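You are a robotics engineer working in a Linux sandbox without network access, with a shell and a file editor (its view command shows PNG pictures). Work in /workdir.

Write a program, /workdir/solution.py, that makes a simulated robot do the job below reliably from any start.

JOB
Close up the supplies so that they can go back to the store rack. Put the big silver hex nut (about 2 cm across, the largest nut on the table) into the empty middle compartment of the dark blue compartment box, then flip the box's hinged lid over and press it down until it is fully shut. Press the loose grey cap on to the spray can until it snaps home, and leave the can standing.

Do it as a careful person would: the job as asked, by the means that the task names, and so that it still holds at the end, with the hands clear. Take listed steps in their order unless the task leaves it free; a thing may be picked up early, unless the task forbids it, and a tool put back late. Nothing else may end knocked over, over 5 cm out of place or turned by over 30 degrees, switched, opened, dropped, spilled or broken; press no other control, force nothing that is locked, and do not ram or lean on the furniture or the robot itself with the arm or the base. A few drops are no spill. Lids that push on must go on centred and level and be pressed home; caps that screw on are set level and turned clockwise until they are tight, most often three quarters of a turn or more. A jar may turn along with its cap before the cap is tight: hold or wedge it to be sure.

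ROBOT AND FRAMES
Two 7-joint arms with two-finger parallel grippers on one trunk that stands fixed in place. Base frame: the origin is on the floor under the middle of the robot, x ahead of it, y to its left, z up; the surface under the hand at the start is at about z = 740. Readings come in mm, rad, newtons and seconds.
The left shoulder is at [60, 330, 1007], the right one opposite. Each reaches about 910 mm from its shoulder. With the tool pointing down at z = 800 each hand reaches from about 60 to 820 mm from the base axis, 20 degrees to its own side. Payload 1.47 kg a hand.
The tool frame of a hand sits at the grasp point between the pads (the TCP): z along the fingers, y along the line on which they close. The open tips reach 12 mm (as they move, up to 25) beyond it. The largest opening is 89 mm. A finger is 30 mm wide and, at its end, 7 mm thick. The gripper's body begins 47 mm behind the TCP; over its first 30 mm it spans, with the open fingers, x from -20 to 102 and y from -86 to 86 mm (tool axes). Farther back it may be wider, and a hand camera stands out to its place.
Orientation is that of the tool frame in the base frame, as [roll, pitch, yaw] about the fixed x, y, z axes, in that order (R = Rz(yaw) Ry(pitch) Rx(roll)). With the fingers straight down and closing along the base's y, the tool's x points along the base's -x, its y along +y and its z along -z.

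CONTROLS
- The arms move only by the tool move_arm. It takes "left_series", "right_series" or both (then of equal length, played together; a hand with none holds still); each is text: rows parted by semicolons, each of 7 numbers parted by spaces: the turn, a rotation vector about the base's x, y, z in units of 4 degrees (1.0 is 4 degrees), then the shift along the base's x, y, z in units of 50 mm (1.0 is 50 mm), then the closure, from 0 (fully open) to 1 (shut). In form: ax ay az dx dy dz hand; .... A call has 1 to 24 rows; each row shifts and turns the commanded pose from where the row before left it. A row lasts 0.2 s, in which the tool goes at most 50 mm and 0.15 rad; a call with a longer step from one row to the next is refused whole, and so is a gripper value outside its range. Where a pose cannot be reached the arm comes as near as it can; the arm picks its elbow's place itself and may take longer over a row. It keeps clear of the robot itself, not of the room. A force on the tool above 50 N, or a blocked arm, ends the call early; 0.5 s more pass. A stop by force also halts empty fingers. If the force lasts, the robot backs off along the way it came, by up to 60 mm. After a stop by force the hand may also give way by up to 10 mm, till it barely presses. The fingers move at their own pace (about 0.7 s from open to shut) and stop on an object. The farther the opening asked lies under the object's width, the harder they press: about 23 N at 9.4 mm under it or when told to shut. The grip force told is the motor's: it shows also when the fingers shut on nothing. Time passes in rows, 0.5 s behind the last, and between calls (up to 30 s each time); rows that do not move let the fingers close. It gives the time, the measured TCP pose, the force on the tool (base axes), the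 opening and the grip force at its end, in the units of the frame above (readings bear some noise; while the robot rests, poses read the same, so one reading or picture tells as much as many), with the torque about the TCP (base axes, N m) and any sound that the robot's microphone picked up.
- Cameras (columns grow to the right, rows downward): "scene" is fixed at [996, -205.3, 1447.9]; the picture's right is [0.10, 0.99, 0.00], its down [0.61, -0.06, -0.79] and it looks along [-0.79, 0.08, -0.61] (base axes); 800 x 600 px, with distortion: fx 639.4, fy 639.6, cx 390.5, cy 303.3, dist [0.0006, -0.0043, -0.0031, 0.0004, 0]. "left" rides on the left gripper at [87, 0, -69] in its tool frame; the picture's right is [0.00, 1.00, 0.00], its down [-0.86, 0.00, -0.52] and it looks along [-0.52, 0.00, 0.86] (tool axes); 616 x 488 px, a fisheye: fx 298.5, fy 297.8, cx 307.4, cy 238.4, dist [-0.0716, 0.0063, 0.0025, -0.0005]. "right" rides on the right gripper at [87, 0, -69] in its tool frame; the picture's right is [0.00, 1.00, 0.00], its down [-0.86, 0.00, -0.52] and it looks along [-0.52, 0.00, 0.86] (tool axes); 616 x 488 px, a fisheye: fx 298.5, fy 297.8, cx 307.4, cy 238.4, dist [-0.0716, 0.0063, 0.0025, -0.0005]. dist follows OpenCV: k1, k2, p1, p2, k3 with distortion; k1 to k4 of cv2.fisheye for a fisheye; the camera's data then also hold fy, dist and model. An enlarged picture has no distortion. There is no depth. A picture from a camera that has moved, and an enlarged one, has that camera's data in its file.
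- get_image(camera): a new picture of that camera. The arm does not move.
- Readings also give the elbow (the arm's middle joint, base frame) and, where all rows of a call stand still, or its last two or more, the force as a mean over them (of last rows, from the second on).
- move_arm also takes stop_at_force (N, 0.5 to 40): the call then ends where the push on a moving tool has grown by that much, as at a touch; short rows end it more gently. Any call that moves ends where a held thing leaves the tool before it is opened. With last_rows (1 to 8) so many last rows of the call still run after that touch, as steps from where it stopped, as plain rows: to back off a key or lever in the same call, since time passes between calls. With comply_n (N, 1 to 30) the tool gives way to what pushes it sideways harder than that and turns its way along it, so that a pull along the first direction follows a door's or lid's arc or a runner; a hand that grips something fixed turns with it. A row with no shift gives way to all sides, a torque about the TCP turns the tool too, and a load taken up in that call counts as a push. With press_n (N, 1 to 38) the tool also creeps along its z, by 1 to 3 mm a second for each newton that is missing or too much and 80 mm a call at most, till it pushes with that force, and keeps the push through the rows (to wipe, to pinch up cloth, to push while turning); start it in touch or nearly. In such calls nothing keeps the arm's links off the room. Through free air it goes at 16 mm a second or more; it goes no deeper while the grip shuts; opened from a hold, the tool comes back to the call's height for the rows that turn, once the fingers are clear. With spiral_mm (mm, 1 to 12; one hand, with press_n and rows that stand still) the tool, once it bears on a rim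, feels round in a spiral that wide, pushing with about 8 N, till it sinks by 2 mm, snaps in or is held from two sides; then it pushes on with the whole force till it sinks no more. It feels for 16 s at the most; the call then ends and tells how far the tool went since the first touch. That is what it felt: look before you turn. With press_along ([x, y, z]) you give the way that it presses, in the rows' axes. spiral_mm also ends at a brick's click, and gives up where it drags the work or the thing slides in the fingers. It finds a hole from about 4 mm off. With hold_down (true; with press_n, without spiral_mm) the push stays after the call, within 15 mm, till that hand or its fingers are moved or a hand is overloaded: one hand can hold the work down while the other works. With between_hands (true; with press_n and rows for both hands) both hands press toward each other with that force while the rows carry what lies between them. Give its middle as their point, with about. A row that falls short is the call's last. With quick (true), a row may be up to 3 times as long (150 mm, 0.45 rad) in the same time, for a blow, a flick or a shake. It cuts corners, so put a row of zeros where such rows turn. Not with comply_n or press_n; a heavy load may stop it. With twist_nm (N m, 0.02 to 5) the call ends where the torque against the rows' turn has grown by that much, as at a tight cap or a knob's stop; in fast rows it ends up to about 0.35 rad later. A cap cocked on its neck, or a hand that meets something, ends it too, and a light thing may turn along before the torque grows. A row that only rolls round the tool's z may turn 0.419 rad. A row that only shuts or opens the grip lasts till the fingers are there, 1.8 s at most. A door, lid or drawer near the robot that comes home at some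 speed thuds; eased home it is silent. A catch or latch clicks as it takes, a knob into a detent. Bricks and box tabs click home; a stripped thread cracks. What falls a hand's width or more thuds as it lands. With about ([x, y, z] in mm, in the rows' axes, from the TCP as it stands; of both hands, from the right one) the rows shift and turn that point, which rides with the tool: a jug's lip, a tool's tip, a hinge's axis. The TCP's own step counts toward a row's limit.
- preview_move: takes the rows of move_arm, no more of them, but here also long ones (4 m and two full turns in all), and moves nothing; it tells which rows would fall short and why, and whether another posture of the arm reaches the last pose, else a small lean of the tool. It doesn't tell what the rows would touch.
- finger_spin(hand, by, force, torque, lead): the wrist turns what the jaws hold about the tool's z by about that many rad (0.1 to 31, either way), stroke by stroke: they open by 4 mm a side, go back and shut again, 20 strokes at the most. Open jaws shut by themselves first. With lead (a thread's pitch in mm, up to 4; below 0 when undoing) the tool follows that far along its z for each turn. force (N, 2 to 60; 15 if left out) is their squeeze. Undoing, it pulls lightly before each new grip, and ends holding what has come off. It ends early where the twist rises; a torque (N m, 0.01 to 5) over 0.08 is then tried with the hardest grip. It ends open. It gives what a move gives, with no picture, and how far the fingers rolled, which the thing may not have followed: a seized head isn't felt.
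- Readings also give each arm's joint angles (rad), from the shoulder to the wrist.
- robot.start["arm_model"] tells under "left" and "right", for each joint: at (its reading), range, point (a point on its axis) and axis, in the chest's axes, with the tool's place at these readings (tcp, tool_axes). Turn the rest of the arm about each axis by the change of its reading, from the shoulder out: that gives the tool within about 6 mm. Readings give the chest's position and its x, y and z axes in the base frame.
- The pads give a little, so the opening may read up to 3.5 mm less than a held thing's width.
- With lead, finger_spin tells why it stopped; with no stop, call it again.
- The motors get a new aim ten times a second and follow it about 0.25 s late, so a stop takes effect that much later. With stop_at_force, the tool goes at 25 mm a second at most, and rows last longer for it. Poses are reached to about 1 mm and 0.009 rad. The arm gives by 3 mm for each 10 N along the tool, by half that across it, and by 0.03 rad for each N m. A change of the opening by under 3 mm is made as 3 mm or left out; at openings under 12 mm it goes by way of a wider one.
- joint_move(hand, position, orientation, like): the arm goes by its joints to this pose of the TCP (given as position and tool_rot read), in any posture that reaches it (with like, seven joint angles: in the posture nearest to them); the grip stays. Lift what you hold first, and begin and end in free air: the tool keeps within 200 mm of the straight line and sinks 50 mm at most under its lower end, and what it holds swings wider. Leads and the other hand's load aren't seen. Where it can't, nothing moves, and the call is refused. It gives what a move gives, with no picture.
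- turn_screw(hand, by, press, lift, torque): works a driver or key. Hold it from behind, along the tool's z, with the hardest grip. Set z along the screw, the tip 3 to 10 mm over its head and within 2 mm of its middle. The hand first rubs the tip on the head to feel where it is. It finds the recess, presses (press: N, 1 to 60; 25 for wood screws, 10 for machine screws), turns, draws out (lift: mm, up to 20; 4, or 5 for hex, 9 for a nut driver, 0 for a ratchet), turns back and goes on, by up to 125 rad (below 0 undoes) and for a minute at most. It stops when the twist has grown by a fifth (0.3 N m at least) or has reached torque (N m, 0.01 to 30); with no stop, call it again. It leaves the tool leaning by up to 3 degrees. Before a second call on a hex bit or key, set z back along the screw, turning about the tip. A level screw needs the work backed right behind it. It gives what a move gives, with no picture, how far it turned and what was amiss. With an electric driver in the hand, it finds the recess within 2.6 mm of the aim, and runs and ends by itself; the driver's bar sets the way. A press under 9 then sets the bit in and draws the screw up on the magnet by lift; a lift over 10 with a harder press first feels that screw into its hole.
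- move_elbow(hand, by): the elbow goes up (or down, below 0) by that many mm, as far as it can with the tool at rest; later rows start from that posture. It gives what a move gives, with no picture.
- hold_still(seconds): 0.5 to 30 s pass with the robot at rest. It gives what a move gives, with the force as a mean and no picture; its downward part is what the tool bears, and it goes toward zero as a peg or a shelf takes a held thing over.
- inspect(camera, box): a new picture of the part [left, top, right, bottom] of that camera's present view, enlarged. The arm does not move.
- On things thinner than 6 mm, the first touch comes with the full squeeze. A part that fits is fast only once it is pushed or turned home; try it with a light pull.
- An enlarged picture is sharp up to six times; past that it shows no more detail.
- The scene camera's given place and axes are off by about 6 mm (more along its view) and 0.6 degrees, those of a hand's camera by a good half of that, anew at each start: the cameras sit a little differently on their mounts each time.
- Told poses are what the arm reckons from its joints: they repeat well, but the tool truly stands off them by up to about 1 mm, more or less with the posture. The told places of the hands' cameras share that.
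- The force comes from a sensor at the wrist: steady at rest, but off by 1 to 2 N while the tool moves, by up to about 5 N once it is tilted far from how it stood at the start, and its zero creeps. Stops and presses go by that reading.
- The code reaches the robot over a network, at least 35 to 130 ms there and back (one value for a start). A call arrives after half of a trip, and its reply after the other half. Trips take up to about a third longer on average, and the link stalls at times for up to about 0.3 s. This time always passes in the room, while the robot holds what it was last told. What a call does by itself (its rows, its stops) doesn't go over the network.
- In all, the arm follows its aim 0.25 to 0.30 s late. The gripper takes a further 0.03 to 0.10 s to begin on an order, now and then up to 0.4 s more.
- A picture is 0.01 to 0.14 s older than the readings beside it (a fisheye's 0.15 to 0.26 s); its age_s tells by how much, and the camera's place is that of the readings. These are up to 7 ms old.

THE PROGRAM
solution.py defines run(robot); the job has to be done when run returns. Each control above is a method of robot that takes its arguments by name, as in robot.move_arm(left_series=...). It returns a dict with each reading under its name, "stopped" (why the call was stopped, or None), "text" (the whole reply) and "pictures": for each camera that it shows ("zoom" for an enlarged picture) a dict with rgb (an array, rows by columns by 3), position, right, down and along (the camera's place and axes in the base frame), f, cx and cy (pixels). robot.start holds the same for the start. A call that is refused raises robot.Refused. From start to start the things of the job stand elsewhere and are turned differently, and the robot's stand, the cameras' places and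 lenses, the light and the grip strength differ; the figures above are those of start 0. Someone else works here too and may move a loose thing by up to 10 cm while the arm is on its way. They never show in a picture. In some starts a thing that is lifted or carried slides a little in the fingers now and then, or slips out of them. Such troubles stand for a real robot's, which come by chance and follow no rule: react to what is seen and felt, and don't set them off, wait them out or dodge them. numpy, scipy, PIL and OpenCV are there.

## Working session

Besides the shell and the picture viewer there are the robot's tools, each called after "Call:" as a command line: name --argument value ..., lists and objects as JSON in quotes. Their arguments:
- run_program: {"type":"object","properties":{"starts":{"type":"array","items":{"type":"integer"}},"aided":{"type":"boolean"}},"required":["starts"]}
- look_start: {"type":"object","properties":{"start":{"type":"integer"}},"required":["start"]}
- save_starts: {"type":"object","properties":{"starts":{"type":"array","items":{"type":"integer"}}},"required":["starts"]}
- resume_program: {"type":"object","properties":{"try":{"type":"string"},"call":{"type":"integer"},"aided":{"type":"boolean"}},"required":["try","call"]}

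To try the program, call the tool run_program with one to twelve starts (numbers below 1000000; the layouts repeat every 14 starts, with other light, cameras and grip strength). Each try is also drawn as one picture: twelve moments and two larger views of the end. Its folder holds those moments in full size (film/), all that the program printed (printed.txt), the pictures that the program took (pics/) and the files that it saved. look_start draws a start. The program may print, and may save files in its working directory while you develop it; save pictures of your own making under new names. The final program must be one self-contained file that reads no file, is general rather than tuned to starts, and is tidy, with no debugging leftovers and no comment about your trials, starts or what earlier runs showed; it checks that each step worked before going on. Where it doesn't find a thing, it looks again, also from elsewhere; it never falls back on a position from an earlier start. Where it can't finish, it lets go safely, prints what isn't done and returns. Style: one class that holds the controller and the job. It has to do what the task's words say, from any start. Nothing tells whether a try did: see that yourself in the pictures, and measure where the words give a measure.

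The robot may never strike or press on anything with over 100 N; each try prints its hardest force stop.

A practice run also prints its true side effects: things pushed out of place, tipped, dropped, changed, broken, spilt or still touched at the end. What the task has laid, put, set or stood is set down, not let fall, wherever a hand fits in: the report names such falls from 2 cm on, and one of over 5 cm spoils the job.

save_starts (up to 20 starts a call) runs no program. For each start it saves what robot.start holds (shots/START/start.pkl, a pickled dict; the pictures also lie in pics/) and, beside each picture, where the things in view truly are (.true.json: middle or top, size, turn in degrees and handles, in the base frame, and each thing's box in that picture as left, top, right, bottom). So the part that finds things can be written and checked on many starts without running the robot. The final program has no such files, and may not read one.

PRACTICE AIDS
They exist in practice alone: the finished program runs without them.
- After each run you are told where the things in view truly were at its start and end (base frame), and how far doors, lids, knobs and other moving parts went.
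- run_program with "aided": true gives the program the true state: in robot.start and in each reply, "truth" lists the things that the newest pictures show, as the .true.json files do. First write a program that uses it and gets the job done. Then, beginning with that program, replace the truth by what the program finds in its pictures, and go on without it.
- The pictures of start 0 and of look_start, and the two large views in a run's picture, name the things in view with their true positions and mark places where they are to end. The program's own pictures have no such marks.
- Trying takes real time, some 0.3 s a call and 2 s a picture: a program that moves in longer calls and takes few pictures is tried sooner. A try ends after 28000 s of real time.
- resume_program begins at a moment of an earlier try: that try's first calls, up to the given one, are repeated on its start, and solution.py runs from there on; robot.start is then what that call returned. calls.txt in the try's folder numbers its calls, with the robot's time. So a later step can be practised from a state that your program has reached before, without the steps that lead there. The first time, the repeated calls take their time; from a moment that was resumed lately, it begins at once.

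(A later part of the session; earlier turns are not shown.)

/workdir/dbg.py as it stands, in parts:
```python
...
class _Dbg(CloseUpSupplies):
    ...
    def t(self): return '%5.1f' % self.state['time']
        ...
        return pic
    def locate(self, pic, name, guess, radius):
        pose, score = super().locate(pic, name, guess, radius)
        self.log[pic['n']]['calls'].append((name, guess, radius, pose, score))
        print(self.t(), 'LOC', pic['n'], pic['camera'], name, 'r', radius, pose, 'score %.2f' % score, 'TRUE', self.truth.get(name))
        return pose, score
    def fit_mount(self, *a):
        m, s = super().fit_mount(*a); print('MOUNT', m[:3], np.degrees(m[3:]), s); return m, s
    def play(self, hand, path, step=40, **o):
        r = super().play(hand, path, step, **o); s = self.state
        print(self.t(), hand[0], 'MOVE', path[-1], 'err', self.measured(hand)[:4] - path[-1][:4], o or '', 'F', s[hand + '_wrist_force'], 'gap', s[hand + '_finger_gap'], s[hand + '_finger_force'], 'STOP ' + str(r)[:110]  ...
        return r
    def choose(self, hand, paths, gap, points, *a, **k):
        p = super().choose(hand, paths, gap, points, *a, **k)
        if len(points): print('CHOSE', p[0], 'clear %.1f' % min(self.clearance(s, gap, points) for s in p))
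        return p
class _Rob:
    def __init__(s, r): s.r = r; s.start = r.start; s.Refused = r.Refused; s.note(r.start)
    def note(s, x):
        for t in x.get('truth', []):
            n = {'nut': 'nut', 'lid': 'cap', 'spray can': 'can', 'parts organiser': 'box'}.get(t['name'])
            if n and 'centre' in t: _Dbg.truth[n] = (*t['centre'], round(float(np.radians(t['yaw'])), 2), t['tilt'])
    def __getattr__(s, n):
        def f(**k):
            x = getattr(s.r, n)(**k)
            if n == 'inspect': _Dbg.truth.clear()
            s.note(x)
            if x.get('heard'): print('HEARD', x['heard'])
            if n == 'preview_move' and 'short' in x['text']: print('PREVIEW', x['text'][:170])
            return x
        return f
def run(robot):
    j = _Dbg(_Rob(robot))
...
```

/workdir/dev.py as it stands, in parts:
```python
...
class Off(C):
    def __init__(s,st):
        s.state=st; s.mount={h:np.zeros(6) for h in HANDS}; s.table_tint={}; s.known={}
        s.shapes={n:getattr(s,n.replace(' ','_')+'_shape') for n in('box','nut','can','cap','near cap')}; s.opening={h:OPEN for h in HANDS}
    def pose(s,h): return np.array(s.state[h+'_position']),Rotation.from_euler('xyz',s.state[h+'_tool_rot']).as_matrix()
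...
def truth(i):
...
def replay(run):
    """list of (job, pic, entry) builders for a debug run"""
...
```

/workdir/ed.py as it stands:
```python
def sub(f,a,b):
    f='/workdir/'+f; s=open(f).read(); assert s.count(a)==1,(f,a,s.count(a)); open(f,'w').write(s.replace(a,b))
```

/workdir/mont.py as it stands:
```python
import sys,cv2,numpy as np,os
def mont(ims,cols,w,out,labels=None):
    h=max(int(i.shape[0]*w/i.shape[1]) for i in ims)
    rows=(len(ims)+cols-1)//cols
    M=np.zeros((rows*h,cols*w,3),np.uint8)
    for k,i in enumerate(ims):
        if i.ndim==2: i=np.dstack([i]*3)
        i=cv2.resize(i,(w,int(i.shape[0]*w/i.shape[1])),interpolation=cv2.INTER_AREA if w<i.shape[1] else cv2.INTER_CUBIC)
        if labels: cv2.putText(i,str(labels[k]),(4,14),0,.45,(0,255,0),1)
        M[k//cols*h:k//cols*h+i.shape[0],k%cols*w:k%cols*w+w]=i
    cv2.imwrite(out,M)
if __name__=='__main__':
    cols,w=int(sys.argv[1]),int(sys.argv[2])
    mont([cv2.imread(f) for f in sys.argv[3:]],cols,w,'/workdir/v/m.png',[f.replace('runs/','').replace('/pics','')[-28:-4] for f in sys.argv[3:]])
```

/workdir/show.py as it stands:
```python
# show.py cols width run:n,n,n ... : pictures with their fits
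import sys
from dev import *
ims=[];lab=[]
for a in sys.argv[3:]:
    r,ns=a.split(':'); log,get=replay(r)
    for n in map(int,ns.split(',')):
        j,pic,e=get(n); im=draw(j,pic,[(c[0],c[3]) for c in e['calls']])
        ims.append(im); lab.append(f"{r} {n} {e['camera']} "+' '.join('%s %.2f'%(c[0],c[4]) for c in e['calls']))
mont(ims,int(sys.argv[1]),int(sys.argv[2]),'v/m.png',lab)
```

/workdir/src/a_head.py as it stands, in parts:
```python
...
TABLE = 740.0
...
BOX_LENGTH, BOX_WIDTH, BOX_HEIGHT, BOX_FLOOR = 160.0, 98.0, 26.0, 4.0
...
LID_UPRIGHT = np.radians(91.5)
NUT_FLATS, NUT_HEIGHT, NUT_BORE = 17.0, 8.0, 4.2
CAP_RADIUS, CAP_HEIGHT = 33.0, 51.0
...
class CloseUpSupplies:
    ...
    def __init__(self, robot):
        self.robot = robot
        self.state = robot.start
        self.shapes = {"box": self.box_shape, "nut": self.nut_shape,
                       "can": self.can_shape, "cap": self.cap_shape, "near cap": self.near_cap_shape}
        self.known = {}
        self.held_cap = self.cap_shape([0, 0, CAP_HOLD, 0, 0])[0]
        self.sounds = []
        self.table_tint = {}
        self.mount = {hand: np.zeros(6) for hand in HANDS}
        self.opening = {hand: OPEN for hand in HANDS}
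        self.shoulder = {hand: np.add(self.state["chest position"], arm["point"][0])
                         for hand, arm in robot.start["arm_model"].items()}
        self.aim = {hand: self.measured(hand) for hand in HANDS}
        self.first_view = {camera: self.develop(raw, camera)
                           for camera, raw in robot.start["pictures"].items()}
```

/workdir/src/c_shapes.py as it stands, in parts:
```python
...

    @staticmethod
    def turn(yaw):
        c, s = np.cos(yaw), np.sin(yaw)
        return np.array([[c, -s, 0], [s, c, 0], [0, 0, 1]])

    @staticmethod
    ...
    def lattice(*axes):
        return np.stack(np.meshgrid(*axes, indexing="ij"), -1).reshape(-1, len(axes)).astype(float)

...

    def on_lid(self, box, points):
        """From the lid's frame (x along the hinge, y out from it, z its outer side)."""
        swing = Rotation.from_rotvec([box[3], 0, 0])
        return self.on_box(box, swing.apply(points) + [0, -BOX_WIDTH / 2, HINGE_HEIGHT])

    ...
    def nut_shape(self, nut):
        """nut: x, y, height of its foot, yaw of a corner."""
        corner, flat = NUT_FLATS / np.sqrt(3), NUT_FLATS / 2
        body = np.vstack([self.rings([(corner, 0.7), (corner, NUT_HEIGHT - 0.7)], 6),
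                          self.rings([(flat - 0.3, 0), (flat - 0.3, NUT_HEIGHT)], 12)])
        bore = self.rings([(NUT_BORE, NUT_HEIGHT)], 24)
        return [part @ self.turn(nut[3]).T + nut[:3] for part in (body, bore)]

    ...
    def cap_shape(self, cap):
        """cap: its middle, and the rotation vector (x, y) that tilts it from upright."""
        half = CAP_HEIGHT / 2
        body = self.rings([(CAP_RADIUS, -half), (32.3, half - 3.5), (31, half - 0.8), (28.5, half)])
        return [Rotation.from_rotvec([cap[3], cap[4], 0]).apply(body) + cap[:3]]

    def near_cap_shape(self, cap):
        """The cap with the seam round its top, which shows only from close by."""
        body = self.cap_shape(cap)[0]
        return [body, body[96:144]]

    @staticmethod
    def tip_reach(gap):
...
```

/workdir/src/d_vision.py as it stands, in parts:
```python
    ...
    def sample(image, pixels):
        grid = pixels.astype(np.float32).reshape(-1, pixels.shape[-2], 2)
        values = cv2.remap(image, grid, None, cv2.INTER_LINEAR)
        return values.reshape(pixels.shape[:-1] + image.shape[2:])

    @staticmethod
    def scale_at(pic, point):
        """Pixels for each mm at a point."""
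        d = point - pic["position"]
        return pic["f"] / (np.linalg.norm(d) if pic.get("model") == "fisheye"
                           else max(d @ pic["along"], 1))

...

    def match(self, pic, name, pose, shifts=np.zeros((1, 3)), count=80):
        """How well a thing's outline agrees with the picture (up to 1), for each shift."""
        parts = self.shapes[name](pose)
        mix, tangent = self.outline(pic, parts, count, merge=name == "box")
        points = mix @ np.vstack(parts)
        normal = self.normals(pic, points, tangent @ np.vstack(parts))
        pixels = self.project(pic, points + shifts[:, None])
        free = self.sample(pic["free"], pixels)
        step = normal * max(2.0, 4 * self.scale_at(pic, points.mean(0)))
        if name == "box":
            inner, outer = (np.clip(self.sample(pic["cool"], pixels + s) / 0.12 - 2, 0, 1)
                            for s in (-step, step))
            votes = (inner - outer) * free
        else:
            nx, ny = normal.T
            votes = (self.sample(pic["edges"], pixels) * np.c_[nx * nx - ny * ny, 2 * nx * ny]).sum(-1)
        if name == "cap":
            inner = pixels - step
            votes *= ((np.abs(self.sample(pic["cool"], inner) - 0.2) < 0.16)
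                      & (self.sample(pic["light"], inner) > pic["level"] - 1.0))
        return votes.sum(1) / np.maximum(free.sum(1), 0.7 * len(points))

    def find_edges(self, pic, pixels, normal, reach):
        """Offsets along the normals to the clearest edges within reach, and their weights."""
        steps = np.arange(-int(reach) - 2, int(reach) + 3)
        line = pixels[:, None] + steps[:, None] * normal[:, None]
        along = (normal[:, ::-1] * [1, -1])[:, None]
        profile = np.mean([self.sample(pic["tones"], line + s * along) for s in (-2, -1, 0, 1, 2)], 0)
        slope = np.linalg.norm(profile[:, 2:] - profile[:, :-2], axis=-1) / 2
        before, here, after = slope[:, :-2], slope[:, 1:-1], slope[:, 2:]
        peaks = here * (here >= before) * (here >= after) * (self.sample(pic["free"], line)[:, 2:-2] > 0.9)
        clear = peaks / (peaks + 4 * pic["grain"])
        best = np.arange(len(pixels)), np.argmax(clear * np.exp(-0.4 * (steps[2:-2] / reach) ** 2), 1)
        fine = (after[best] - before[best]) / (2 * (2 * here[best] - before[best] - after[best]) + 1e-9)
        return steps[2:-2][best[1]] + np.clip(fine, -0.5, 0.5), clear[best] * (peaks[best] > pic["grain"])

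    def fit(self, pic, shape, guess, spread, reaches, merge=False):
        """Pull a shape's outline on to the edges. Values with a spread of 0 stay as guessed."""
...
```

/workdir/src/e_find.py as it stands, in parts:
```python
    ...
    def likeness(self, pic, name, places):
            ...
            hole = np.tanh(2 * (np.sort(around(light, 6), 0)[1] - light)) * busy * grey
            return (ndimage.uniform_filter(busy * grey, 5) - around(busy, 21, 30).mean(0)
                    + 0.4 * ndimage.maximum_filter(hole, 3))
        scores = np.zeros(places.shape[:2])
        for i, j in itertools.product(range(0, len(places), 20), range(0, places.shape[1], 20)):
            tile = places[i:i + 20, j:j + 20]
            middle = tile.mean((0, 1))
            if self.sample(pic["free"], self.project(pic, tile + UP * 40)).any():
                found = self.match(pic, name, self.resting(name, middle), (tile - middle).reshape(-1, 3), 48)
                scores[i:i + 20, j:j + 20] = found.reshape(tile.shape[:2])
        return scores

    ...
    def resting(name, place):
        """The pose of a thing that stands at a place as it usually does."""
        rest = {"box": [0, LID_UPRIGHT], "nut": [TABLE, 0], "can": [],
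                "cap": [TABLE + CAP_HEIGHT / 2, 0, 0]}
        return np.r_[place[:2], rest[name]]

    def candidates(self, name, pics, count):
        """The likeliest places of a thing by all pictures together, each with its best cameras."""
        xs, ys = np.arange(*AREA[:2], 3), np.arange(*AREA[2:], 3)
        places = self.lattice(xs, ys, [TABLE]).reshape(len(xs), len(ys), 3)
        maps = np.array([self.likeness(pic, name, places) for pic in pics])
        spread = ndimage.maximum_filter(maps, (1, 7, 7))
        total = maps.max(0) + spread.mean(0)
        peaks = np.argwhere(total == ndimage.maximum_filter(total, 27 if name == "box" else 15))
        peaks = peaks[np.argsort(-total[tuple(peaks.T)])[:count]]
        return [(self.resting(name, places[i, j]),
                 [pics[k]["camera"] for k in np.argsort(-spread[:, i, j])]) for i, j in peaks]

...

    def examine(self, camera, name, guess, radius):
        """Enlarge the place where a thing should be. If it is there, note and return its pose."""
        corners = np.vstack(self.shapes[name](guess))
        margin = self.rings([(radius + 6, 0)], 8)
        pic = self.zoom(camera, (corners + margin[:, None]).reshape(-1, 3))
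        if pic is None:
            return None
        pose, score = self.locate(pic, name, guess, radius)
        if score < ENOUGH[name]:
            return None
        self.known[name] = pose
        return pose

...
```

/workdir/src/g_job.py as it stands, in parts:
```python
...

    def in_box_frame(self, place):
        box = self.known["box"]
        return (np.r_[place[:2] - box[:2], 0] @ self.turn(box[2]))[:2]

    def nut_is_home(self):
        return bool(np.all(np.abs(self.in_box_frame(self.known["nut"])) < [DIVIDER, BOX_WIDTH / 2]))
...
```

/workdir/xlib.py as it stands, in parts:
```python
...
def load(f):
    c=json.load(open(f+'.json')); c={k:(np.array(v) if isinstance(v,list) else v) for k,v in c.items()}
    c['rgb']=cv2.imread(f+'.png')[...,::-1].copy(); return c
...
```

View /workdir/v/m.png

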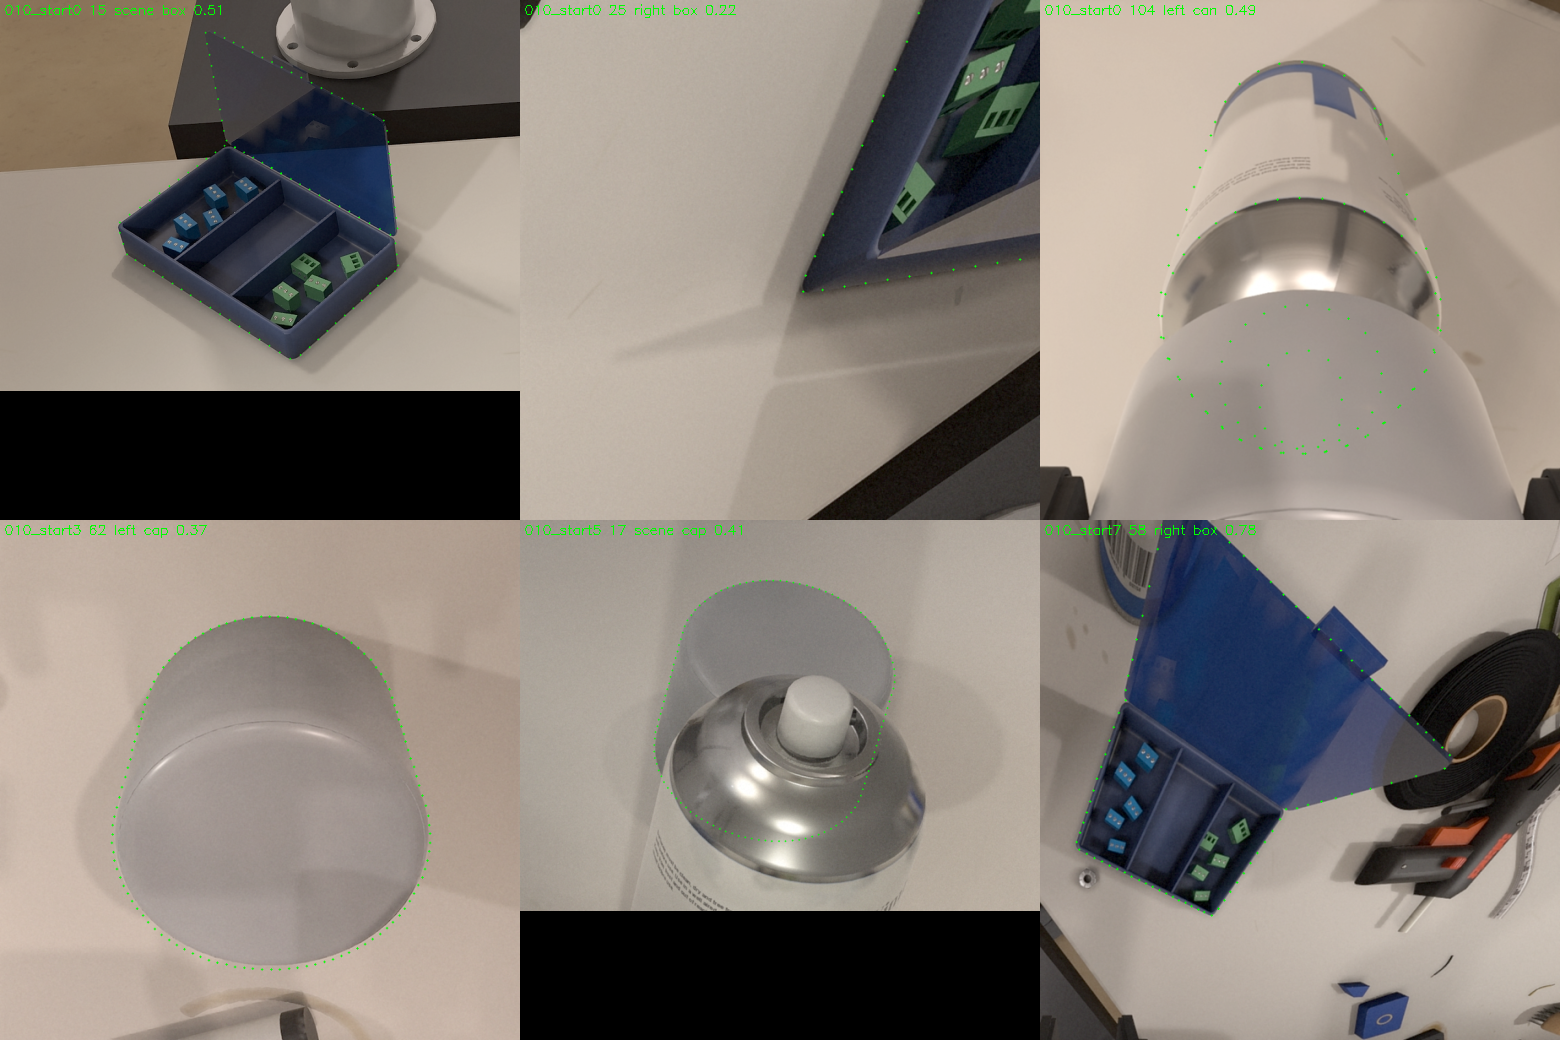

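```bash
cd /workdir; for s in 4 0 3 5 7; do echo -n "$s: "; grep -h -B1 inhand runs/010_start$s/printed.txt | grep -o 'gap.*' | tr '\n' ' '; echo; done; python3 - <<'EOF'
import json,glob
S={}
for k in range(42):
    for c in ['scene','left','right']:
        for x in json.load(open(f'/workdir/shots/{k}/pics/000_{c}.true.json'))['things']:
            if x['name'] in('nut','lid','spray can','parts organiser','organiser lid') and 'centre' in x: S.setdefault(x['name'],{})[k]=tuple(x.get('size',[]))
for n,v in S.items(): print(n,set(v.values()))
EOF
grep -m3 MOVE runs/010_start3/printed.txt; grep -m1 MOVE runs/010_start[0457]/printed.txt
```

```text
4: gap 64.7 26.5  
0: gap 65.3 21.5  
3: gap 66.1 27.6  
5: gap 65.5 27.8  
7: gap 65.6 22.7  
nut {(19.0, 16.0, 8.0)}
organiser lid {()}
spray can {(66.0, 66.0, 179.0)}
parts organiser {(160.0, 98.0, 26.0)}
lid {(66.0, 66.0, 51.0)}
  1.2 l MOVE [ 293.6    58.7  1169.3    -3.14   -0.      0.  ] err [-0.2  0.6 -0.4  0. ]  F [-0.3, -0.1, -0.4] gap 88.9 0.1 
  2.6 r MOVE [ 395.4  -468.7  1095.     -3.14   -0.     -0.  ] err [0.5 0.  0.4 0. ]  F [0.0, 0.4, 0.0] gap 88.9 0.1 
  3.9 r MOVE [ 370.4  -498.7  1105.     -3.14   -0.     -0.  ] err [-0.1  0.3  0.8  0. ]  F [-0.2, 0.5, 0.3] gap 88.9 0.0 
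runs/010_start0/printed.txt:  1.2 l MOVE [ 366.3    38.3  1152.1    -3.14    0.      0.  ] err [-0.6 -0.4 -0.2  0. ]  F [0.2, -0.1, 0.3] gap 88.8 0.1 
runs/010_start4/printed.txt:  1.1 l MOVE [ 382.6   249.8  1093.1    -3.14    0.     -0.  ] err [-0.1 -0.1  0.  -0. ]  F [0.0, -0.1, 0.0] gap 88.8 0.0 
runs/010_start5/printed.txt:  1.1 l MOVE [ 399.1   215.6  1081.7    -3.14    0.      0.  ] err [-0.5  0.1 -0.4  0. ]  F [0.0, 0.3, -0.1] gap 88.8 0.1 
runs/010_start7/printed.txt:  1.1 l MOVE [ 326.5   202.   1147.9    -3.14    0.     -0.  ] err [ 0.3  0.1  0.1 -0. ]  F [-0.2, 0.0, 0.1] gap 89.0 0.1 
```

```bash
cd /workdir; python3 - <<'EOF'
from ed import sub
sub('src/a_head.py','17.0, 8.0, 4.2','17.0, 8.4, 4.27')
sub('src/c_shapes.py','[(corner, 0.7), (corner, NUT_HEIGHT - 0.7)]','[(corner, 0.9), (corner, NUT_HEIGHT - 0.9)]')
EOF
cat > t.py <<'EOF'
from dev import *
np.set_printoptions(precision=2,suppress=True,linewidth=200)
for r in '04357':
    log,get=replay('010_start'+r); seen={}
    for n,e in enumerate(log):
        for name,guess,rad,pose,sc in e['calls']:
            if name in('nut','cap') and name in e['truth'] and (rad==12 or e['camera']=='scene') and seen.get((name,rad),0)<1:
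                seen[name,rad]=seen.get((name,rad),0)+1
                j,pic,_=get(n); t=np.array(e['truth'][name][:3])-[0,0,4 if name=='nut' else .5]
                pose,sc=j.locate(pic,name,guess,rad)
                nm='near cap' if name=='cap' and rad==12 else name
                ray=pose[:3]-pic['position']; d=np.linalg.norm(ray); ray/=d
                f=lambda v:j.shapes[nm](np.r_[v[:3]+v[-1]*ray,v[3:-1]])
                w=j.fit(pic,f,np.r_[pose,0],[5,5,0,.3,.05*d] if name=='nut' else [5,5,0,0,0,.05*d],(1,.6,.4) if name=='nut' else (3,1.5,.8,.5))
                p=np.r_[w[:3]+w[-1]*ray,w[3:-1]]
                ax=j.pose(e['camera'])[1] if rad==12 else np.eye(3)
                print(r,n,e['camera'],name,'d %.0f'%d,'fixed',(pose[:3]-t)@ax,'%.2f'%sc,'free',(p[:3]-t)@ax,'%.1f%%'%(100*w[-1]/d),'%.2f'%j.match(pic,nm,p,count=200)[0])
EOF
python3 t.py
```

```text
0 13 scene nut d 928 fixed [5.59 1.95 0.  ] 0.85 free [8.97 0.55 4.3 ] -0.6% 0.86
0 22 right nut d 157 fixed [ 2.29 -0.42 -0.01] 0.87 free [ 2.34 -0.42 -0.07] -0.0% 0.87
0 100 left cap d 167 fixed [-0.55 -0.33  0.  ] 0.94 free [-0.82 -0.32  0.69] 0.5% 0.88
4 12 scene nut d 974 fixed [-10.55   2.78   0.  ] 0.84 free [-8.61  6.25  4.21] -0.6% 0.86
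4 17 right nut d 158 fixed [-0.04 -1.54 -0.  ] 0.89 free [ 0.26 -1.54 -0.51] -0.4% 0.90
4 38 left cap d 164 fixed [-2.77 -1.3  -0.  ] 0.52 free [-3.38 -1.09  2.33] 1.7% 0.84
3 14 scene nut d 1255 fixed [10.25 -6.23  0.  ] 0.78 free [16.27  8.38 23.55] -2.3% 0.91
3 19 right nut d 153 fixed [ 0.28  0.74 -0.  ] 0.57 free [ 2.3   0.86 -2.92] -2.3% 0.92
3 62 left cap d 169 fixed [ 1.2  -0.62  0.  ] 0.37 free [ 0.54 -0.51  1.83] 1.3% 0.80
5 13 scene nut d 844 fixed [ 4.94 -3.84  0.  ] 0.83 free [ 7.98 -4.92  5.19] -0.7% 0.86
5 18 right nut d 164 fixed [0.85 0.02 0.08] 0.85 free [ 0.92  0.02 -0.02] -0.1% 0.85
5 77 left cap d 168 fixed [-0.87 -0.56 -0.  ] 0.84 free [-1.24 -0.56  0.89] 0.6% 0.79
7 14 scene nut d 803 fixed [ 8.48 -7.64  0.  ] 0.90 free [  8.72 -14.64   7.09] -1.2% 0.93
7 26 right nut d 153 fixed [ 1.09  0.47 -0.01] 0.67 free [ 2.02  0.49 -1.26] -1.0% 0.71
7 81 left cap d 166 fixed [-0.76 -1.02  0.  ] 0.80 free [-1.11 -0.99  0.84] 0.6% 0.76
```

```bash
cd /workdir; python3 - <<'EOF'
from ed import sub
# ---- vision
sub('src/d_vision.py','''        grid = pixels.astype(np.float32).reshape(-1, pixels.shape[-2], 2)
        values = cv2.remap(image, grid, None, cv2.INTER_LINEAR)
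        return values.reshape(pixels.shape[:-1] + image.shape[2:])
''','''        grid = np.resize(pixels.astype(np.float32), (pixels.size // 512 + 1, 256, 2))
        return np.resize(cv2.remap(image, grid, None, cv2.INTER_LINEAR), pixels.shape[:-1] + image.shape[2:])
''')
sub('src/d_vision.py','''    def match(self, pic, name, pose, shifts=np.zeros((1, 3)), count=80):
        """How well a thing's outline agrees with the picture (up to 1), for each shift."""
        parts = self.shapes[name](pose)
''','''    def match(self, pic, name, parts, shifts=np.zeros((1, 3)), count=200):
        """How well a thing's outline agrees with the picture (up to 1), for each shift."""
''')
sub('src/d_vision.py','''        if name == "box":
            inner, outer = (np.clip(self.sample(pic["cool"], pixels + s) / 0.12 - 2, 0, 1)
                            for s in (-step, step))
            votes = (inner - outer) * free
        else:
            nx, ny = normal.T
            votes = (self.sample(pic["edges"], pixels) * np.c_[nx * nx - ny * ny, 2 * nx * ny]).sum(-1)
        if name == "cap":
''','''        nx, ny = normal.T
        votes = (self.sample(pic["edges"], pixels) * np.c_[nx * nx - ny * ny, 2 * nx * ny]).sum(-1)
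        if name == "box":
            inner, outer = (np.clip(self.sample(pic["cool"], pixels + s) / 0.12 - 2, 0, 1)
                            for s in (-step, step))
            votes = 0.4 * votes + 0.6 * (inner - outer) * free
        elif name == "cap":
''')
sub('src/e_find.py','''self.match(pic, name, self.resting(name, middle), (tile - middle).reshape(-1, 3), 48)''','''self.match(pic, name, parts, (tile - middle).reshape(-1, 3), 48)''')
sub('src/e_find.py','''                found = self.match(''','''                parts = self.shapes[name](self.resting(name, middle))
                found = self.match(''')
s=open('src/e_find.py').read()
a=s.index('    @staticmethod\n    def resting'); b=s.index('    def candidates')
s=s[:a]+'''    def resting(self, name, place):
        """The pose of a thing that stands at a place as it usually does."""
        in_box = "box" in self.known and np.all(np.abs(self.in_box_frame(place)) < [BOX_LENGTH / 2, BOX_WIDTH / 2])
        rest = {"box": [0, self.known.get("box", [LID_UPRIGHT])[-1]], "nut": [TABLE + in_box * BOX_FLOOR, 0],
                "can": [], "cap": [TABLE + CAP_HEIGHT / 2, 0, 0]}
        return np.r_[place[:2], rest[name]]

'''+s[b:]
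a=s.index('    def locate'); b=s.index('    def examine')
s=s[:a]+'''    def locate(self, pic, name, guess, radius):
        """The pose of a thing near a guess, and how well it agrees with the picture."""
        poses = [np.array(guess, float)]
        if name == "nut":
            poses = [self.resting(name, guess) + [0, 0, 0, yaw] for yaw in np.radians(range(0, 60, 15))]
        elif name == "box" and radius > 20:
            poses = [np.r_[guess[:2], yaw, guess[3]] for yaw in np.radians(range(0, 360, 6))]
        elif name == "box":
            poses = [np.r_[guess[:3], lid] for lid in np.linspace(0, LID_UPRIGHT, 12)]
        step, spread, reaches = {"box": (4, [20, 20, 0.3, 0.1], (8, 4, 2, 1)),
                                 "nut": (0.6, [5, 5, 0, 0.3], (1.2, 0.7, 0.4)),
                                 "can": (1, [5, 5], (2, 1, 0.6)),
                                 "cap": (1, [5, 5, 0, 0, 0], (3, 1.5, 0.8))}[name]

        def shape(values):
            """The last value is a small change of size, which makes up for errors of depth."""
            foot = np.r_[values[:2], TABLE]
            return [part + (part - foot) * values[-1] for part in self.shapes[name](values[:-1])]
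        offsets = np.arange(-radius, radius + step / 2, step)
        shifts = self.lattice(offsets, offsets, [0])
        soft = self.softened(pic, 0.4 * step * self.scale_at(pic, np.r_[guess[:2], TABLE]))
        scores = np.array([self.match(soft, name, self.shapes[name](pose), shifts, 80) for pose in poses])
        fits = []
        for k in np.argsort(-scores.max(1))[:2]:
            start = np.r_[poses[k][:2] + shifts[scores[k].argmax(), :2], poses[k][2:], 0]
            values = self.fit(pic, shape, start, spread + [0.01], reaches, merge=name == "box")
            fits.append((values[:-1], self.match(pic, name, shape(values))[0]))
            self.size = values[-1]
        return max(fits, key=lambda found: found[1])

'''+s[b:]
open('src/e_find.py','w').write(s)
sub('src/d_vision.py','''    def find_edges(''','''    @staticmethod
    def softened(pic, pixels):
        return dict(pic, edges=cv2.GaussianBlur(pic["edges"], (0, 0), max(0.5, pixels)))

    def find_edges(''')
sub('src/a_head.py',''', "near cap": self.near_cap_shape}''','}')
sub('src/c_shapes.py','''
    def near_cap_shape(self, cap):
        """The cap with the seam round its top, which shows only from close by."""
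        body = self.cap_shape(cap)[0]
        return [body, body[96:144]]
''','')
sub('src/c_shapes.py','''    def on_lid(''','''    def in_box_frame(self, place):
        box = self.known["box"]
        return (place[:2] - box[:2]) @ self.turn(box[2])[:2, :2]

    def on_lid(''')
sub('dev.py',",'near cap')",")")
sub('dbg.py',"'score %.2f' % score,","'score %.2f' % score, 'sz %.3f' % self.size,")
EOF
cat > t.py <<'EOF'
from dev import *
import sys
np.set_printoptions(precision=1,suppress=True,linewidth=200)
for r in '04357':
    log,get=replay('010_start'+r); seen={}; out={}
    for n,e in enumerate(log):
        for name,guess,rad,pose,sc0 in e['calls']:
            key=name,rad,e['camera'],name=='box' and guess[3]<1
            if seen.get(key,0)<(1 if e['camera']=='scene' else 2):
                seen[key]=seen.get(key,0)+1
                j,pic,_=get(n); t=truth(int(r))[name]
                pose,sc=j.locate(pic,name,guess,rad)
                out.setdefault(name,[]).append('%d%s:%.2f/%+.1f%%/%.1f'%(n,e['camera'][0],sc,100*j.size,np.linalg.norm(pose[:2]-t[:2])))
    for k,v in out.items(): print(r,k,*v)
EOF
python3 t.py
```

```text
0 box 10s:0.68/+0.2%/4.5 15s:0.80/-1.2%/5.8 25r:0.35/+0.2%/8.4 35r:0.35/+0.1%/4.6 95r:0.82/-1.8%/3.9 96r:0.89/-0.5%/2.2 99s:0.94/-0.7%/5.1
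0 can 11l:0.84/-0.4%/0.7 20r:0.57/-0.7%/2.7 30r:0.55/-0.5%/2.4 94s:0.73/-0.6%/2.6 101l:0.85/-0.1%/0.8 104l:0.50/-0.7%/0.9
0 cap 12s:0.92/-0.6%/5.5 21r:0.90/-1.1%/2.6 31r:0.82/-1.1%/2.7 97l:0.97/-0.9%/0.7 100l:0.96/-0.4%/0.6
0 nut 13s:0.86/-0.1%/5.9 14r:0.84/-0.2%/2.4 22r:0.87/+0.1%/2.3 23r:0.84/+0.1%/3.0 32r:0.86/+0.2%/3.1
4 box 9l:0.81/-2.9%/2.8 14r:0.85/-1.0%/3.2 19r:0.86/-0.6%/2.1 25r:0.92/-1.5%/0.7 29r:0.86/-3.1%/1.6 30r:0.96/-1.4%/1.5 31r:0.95/-0.4%/3.4 33r:0.94/-0.4%/3.2 37s:0.78/+1.9%/11.0
4 can 10s:0.72/+0.2%/13.5 36l:0.70/-0.1%/0.9 39l:0.67/+2.5%/5.5 47l:0.45/+0.5%/3.0
4 cap 11r:0.97/-0.9%/0.4 16s:0.76/+0.3%/8.9 35l:0.96/-0.9%/3.3 38l:0.95/-1.4%/2.5 40l:0.95/-1.2%/20.1 43l:0.91/-1.2%/18.2
4 nut 12s:0.86/+0.6%/10.9 13r:0.90/-0.3%/1.7 17r:0.90/+0.4%/1.5 18r:0.91/-0.0%/2.3 22r:0.91/-0.5%/1.0
3 box 11r:0.85/-0.7%/1.9 16s:0.92/-0.8%/24.2 55r:0.94/-1.1%/1.2 57r:0.87/-1.8%/2.9 58r:0.94/+0.8%/1.5 61s:0.93/+3.0%/24.4
3 can 12s:0.61/+0.2%/15.4 32r:0.63/-0.4%/4.4 37r:0.71/-0.4%/4.1 67l:0.65/-0.3%/2.1 70l:0.42/+0.4%/0.5
3 cap 13r:0.90/-2.7%/5.0 18r:0.96/-0.6%/0.6 59l:0.90/-0.9%/3.2 62l:0.79/-1.1%/1.7 63l:0.89/-0.8%/1.3 66l:0.83/-1.1%/2.0
3 nut 14s:0.92/+2.5%/12.1 15r:0.92/-2.1%/1.9 19r:0.92/+2.4%/0.9 20r:0.92/-1.2%/2.0 24r:0.91/+1.6%/1.0
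5 box 9r:0.87/-0.6%/1.1 15r:0.89/-1.4%/0.6 20r:0.89/-1.7%/0.7 72r:0.93/-3.4%/0.6 73r:0.94/+0.0%/0.9 76s:0.98/-0.4%/3.9
5 can 10l:0.57/+0.2%/1.7 16s:0.59/+0.1%/4.1 75l:0.64/-0.4%/3.9 81l:0.48/-0.6%/0.8
5 cap 11l:0.91/-1.0%/1.6 17s:0.45/-0.8%/2.2 26l:0.80/-1.0%/1.3 77l:0.94/-0.5%/0.9
5 nut 12r:0.30/+1.1%/531.9 13s:0.86/+0.7%/6.3 14r:0.86/+0.0%/0.3 18r:0.85/+0.1%/0.9 27r:0.81/+0.2%/2.9
7 box 11l:0.85/-1.6%/0.8 22r:0.87/-1.4%/2.3 28r:0.90/-1.8%/2.0 33s:0.77/-1.1%/11.6 67r:0.92/-2.1%/0.2 68r:0.89/+0.8%/2.9 76s:0.17/+0.9%/11.2 80r:0.70/+0.1%/3.2
7 can 12l:0.64/-0.6%/1.6 23r:0.59/-0.5%/3.6 29s:0.57/-0.4%/12.1 66r:0.37/+0.3%/197.9 82l:0.71/-0.2%/0.2 85l:0.46/-0.8%/0.8
7 cap 13r:0.73/-0.6%/3.2 24s:0.37/-0.2%/14.5 25r:0.92/-0.6%/2.8 69l:0.90/-1.0%/1.6 81l:0.90/-0.5%/1.2
7 nut 14s:0.93/+1.3%/11.5 16l:0.32/-0.2%/455.1 17l:0.33/+2.1%/420.9 18r:0.24/+0.8%/304.3 21r:0.88/+0.8%/2.3 26r:0.71/+1.1%/1.3 31r:0.68/+0.9%/1.3
```

```bash
cd /workdir; awk '/LOC 38/,/LOC 47/' runs/010_start4/printed.txt | sed 's/err \[[^]]*\]//; s/  */ /g' | cut -c1-140; python3 show.py 3 560 010_start4:39,44,47
```

```text
 85.8 LOC 38 left cap r 12 [431.77 282.5 765.5 0. 0. ] score 0.52 TRUE (430.0, 280.0, 766.0, -1.57, 0)
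 88.9 l MOVE [431.77 282.5 781.5 -1.75 0. 0. ] {'stop_at_force': 5} F [0.0, -0.2, -0.1] gap 88.8 0.0 
 89.7 l MOVE [431.77 282.5 781.5 -1.75 0. 0. ] {'stop_at_force': 5} F [0.0, 0.0, 0.0] gap 88.8 0.2 
 91.4 l MOVE [431.77 282.5 781.5 -1.75 0. 0. ] F [0.0, 0.0, -0.1] gap 64.7 27.8 
 92.6 l MOVE [431.77 282.5 821.5 -1.75 0. 0. ] F [0.1, 0.1, -0.1] gap 64.7 0.0 
 93.5 l MOVE [ 268.77 388.68 1005. -1.22 0. 0. ] F [0.1, -0.1, 0.0] gap 0.0 23.3 STOP stopped in row 1 (left hand): the held thing left the 
 93.5 LOC 39 left can r 20 [288.17 328.68] score 0.60 TRUE (291.0, 325.0, 829.0, 0.77, 0)
 95.3 l MOVE [ 431.8 283.2 1005. -1.75 0. 0. ] F [0.2, 0.0, 0.1] gap 0.0 22.5 
 96.4 l MOVE [443.51 348.46 985. -1.75 0. 0. ] F [0.1, 0.1, 0.2] gap 0.0 22.3 
 96.4 LOC 40 left cap r 20 [422.25 298.02 765.5 0. 0. ] score 0.62 TRUE (420.0, 296.0, 766.0, -1.5, 0)
 96.4 LOC 41 left can r 20 [291.18 325.76] score 0.67 TRUE (291.0, 325.0, 829.0, 0.77, 0)
 96.4 LOC 42 scene box r 20 [ 381.9 -122.24 1.61 0. ] score 0.61 TRUE None
CHOSE [422.25 298.02 781.5 -1.22 0. 0. ] clear 36.1
 99.0 l MOVE [422.25 298.02 836.5 -1.22 0. 0. ] F [0.2, -0.2, 0.0] gap 88.8 0.1 
 99.0 LOC 43 left cap r 12 [422.19 296.94 765.5 0. 0. ] score 0.52 TRUE (420.0, 296.0, 766.0, -1.5, 0)
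102.2 l MOVE [422.19 296.94 781.5 -1.22 0. 0. ] {'stop_at_force': 5} F [0.1, 0.1, 0.0] gap 88.8 0.0 
103.9 l MOVE [422.19 296.94 781.5 -1.22 0. 0. ] F [0.1, 0.0, 0.0] gap 65.7 28.2 
105.1 l MOVE [422.19 296.94 821.5 -1.22 0. 0. ] F [0.0, 0.0, -0.1] gap 64.7 26.7 
107.7 l MOVE [ 239.86 368.82 1005. -0.7 0. 0. ] F [0.0, -0.1, -0.5] gap 64.7 26.9 
107.7 LOC 44 left can r 20 [289.51 327.64] score 0.62 TRUE (291.0, 325.0, 829.0, 0.77, 0)
inhand [-0.45 -1.1 15.13 -0.01] [239.65 370.02 989.06 0. 0.01] [0.82] (240.0, 369.0, 989.0, -0.91, 0)
109.6 l MOVE [289.04 326.59 969.64 -0.7 -0.01 -0.01] F [0.0, 0.1, 0.0] gap 64.7 26.5 
inhand [-0.79 -0.61 16.29 -0.01] [289.27 327.79 953.21 0. 0. ] [0.8] (289.0, 327.0, 953.0, -0.91, 1)
109.6 LOC 47 left can r 12 [290.95 326.65] score 0.47 TRUE (291.0, 325.0, 829.0, 0.77, 0)
```

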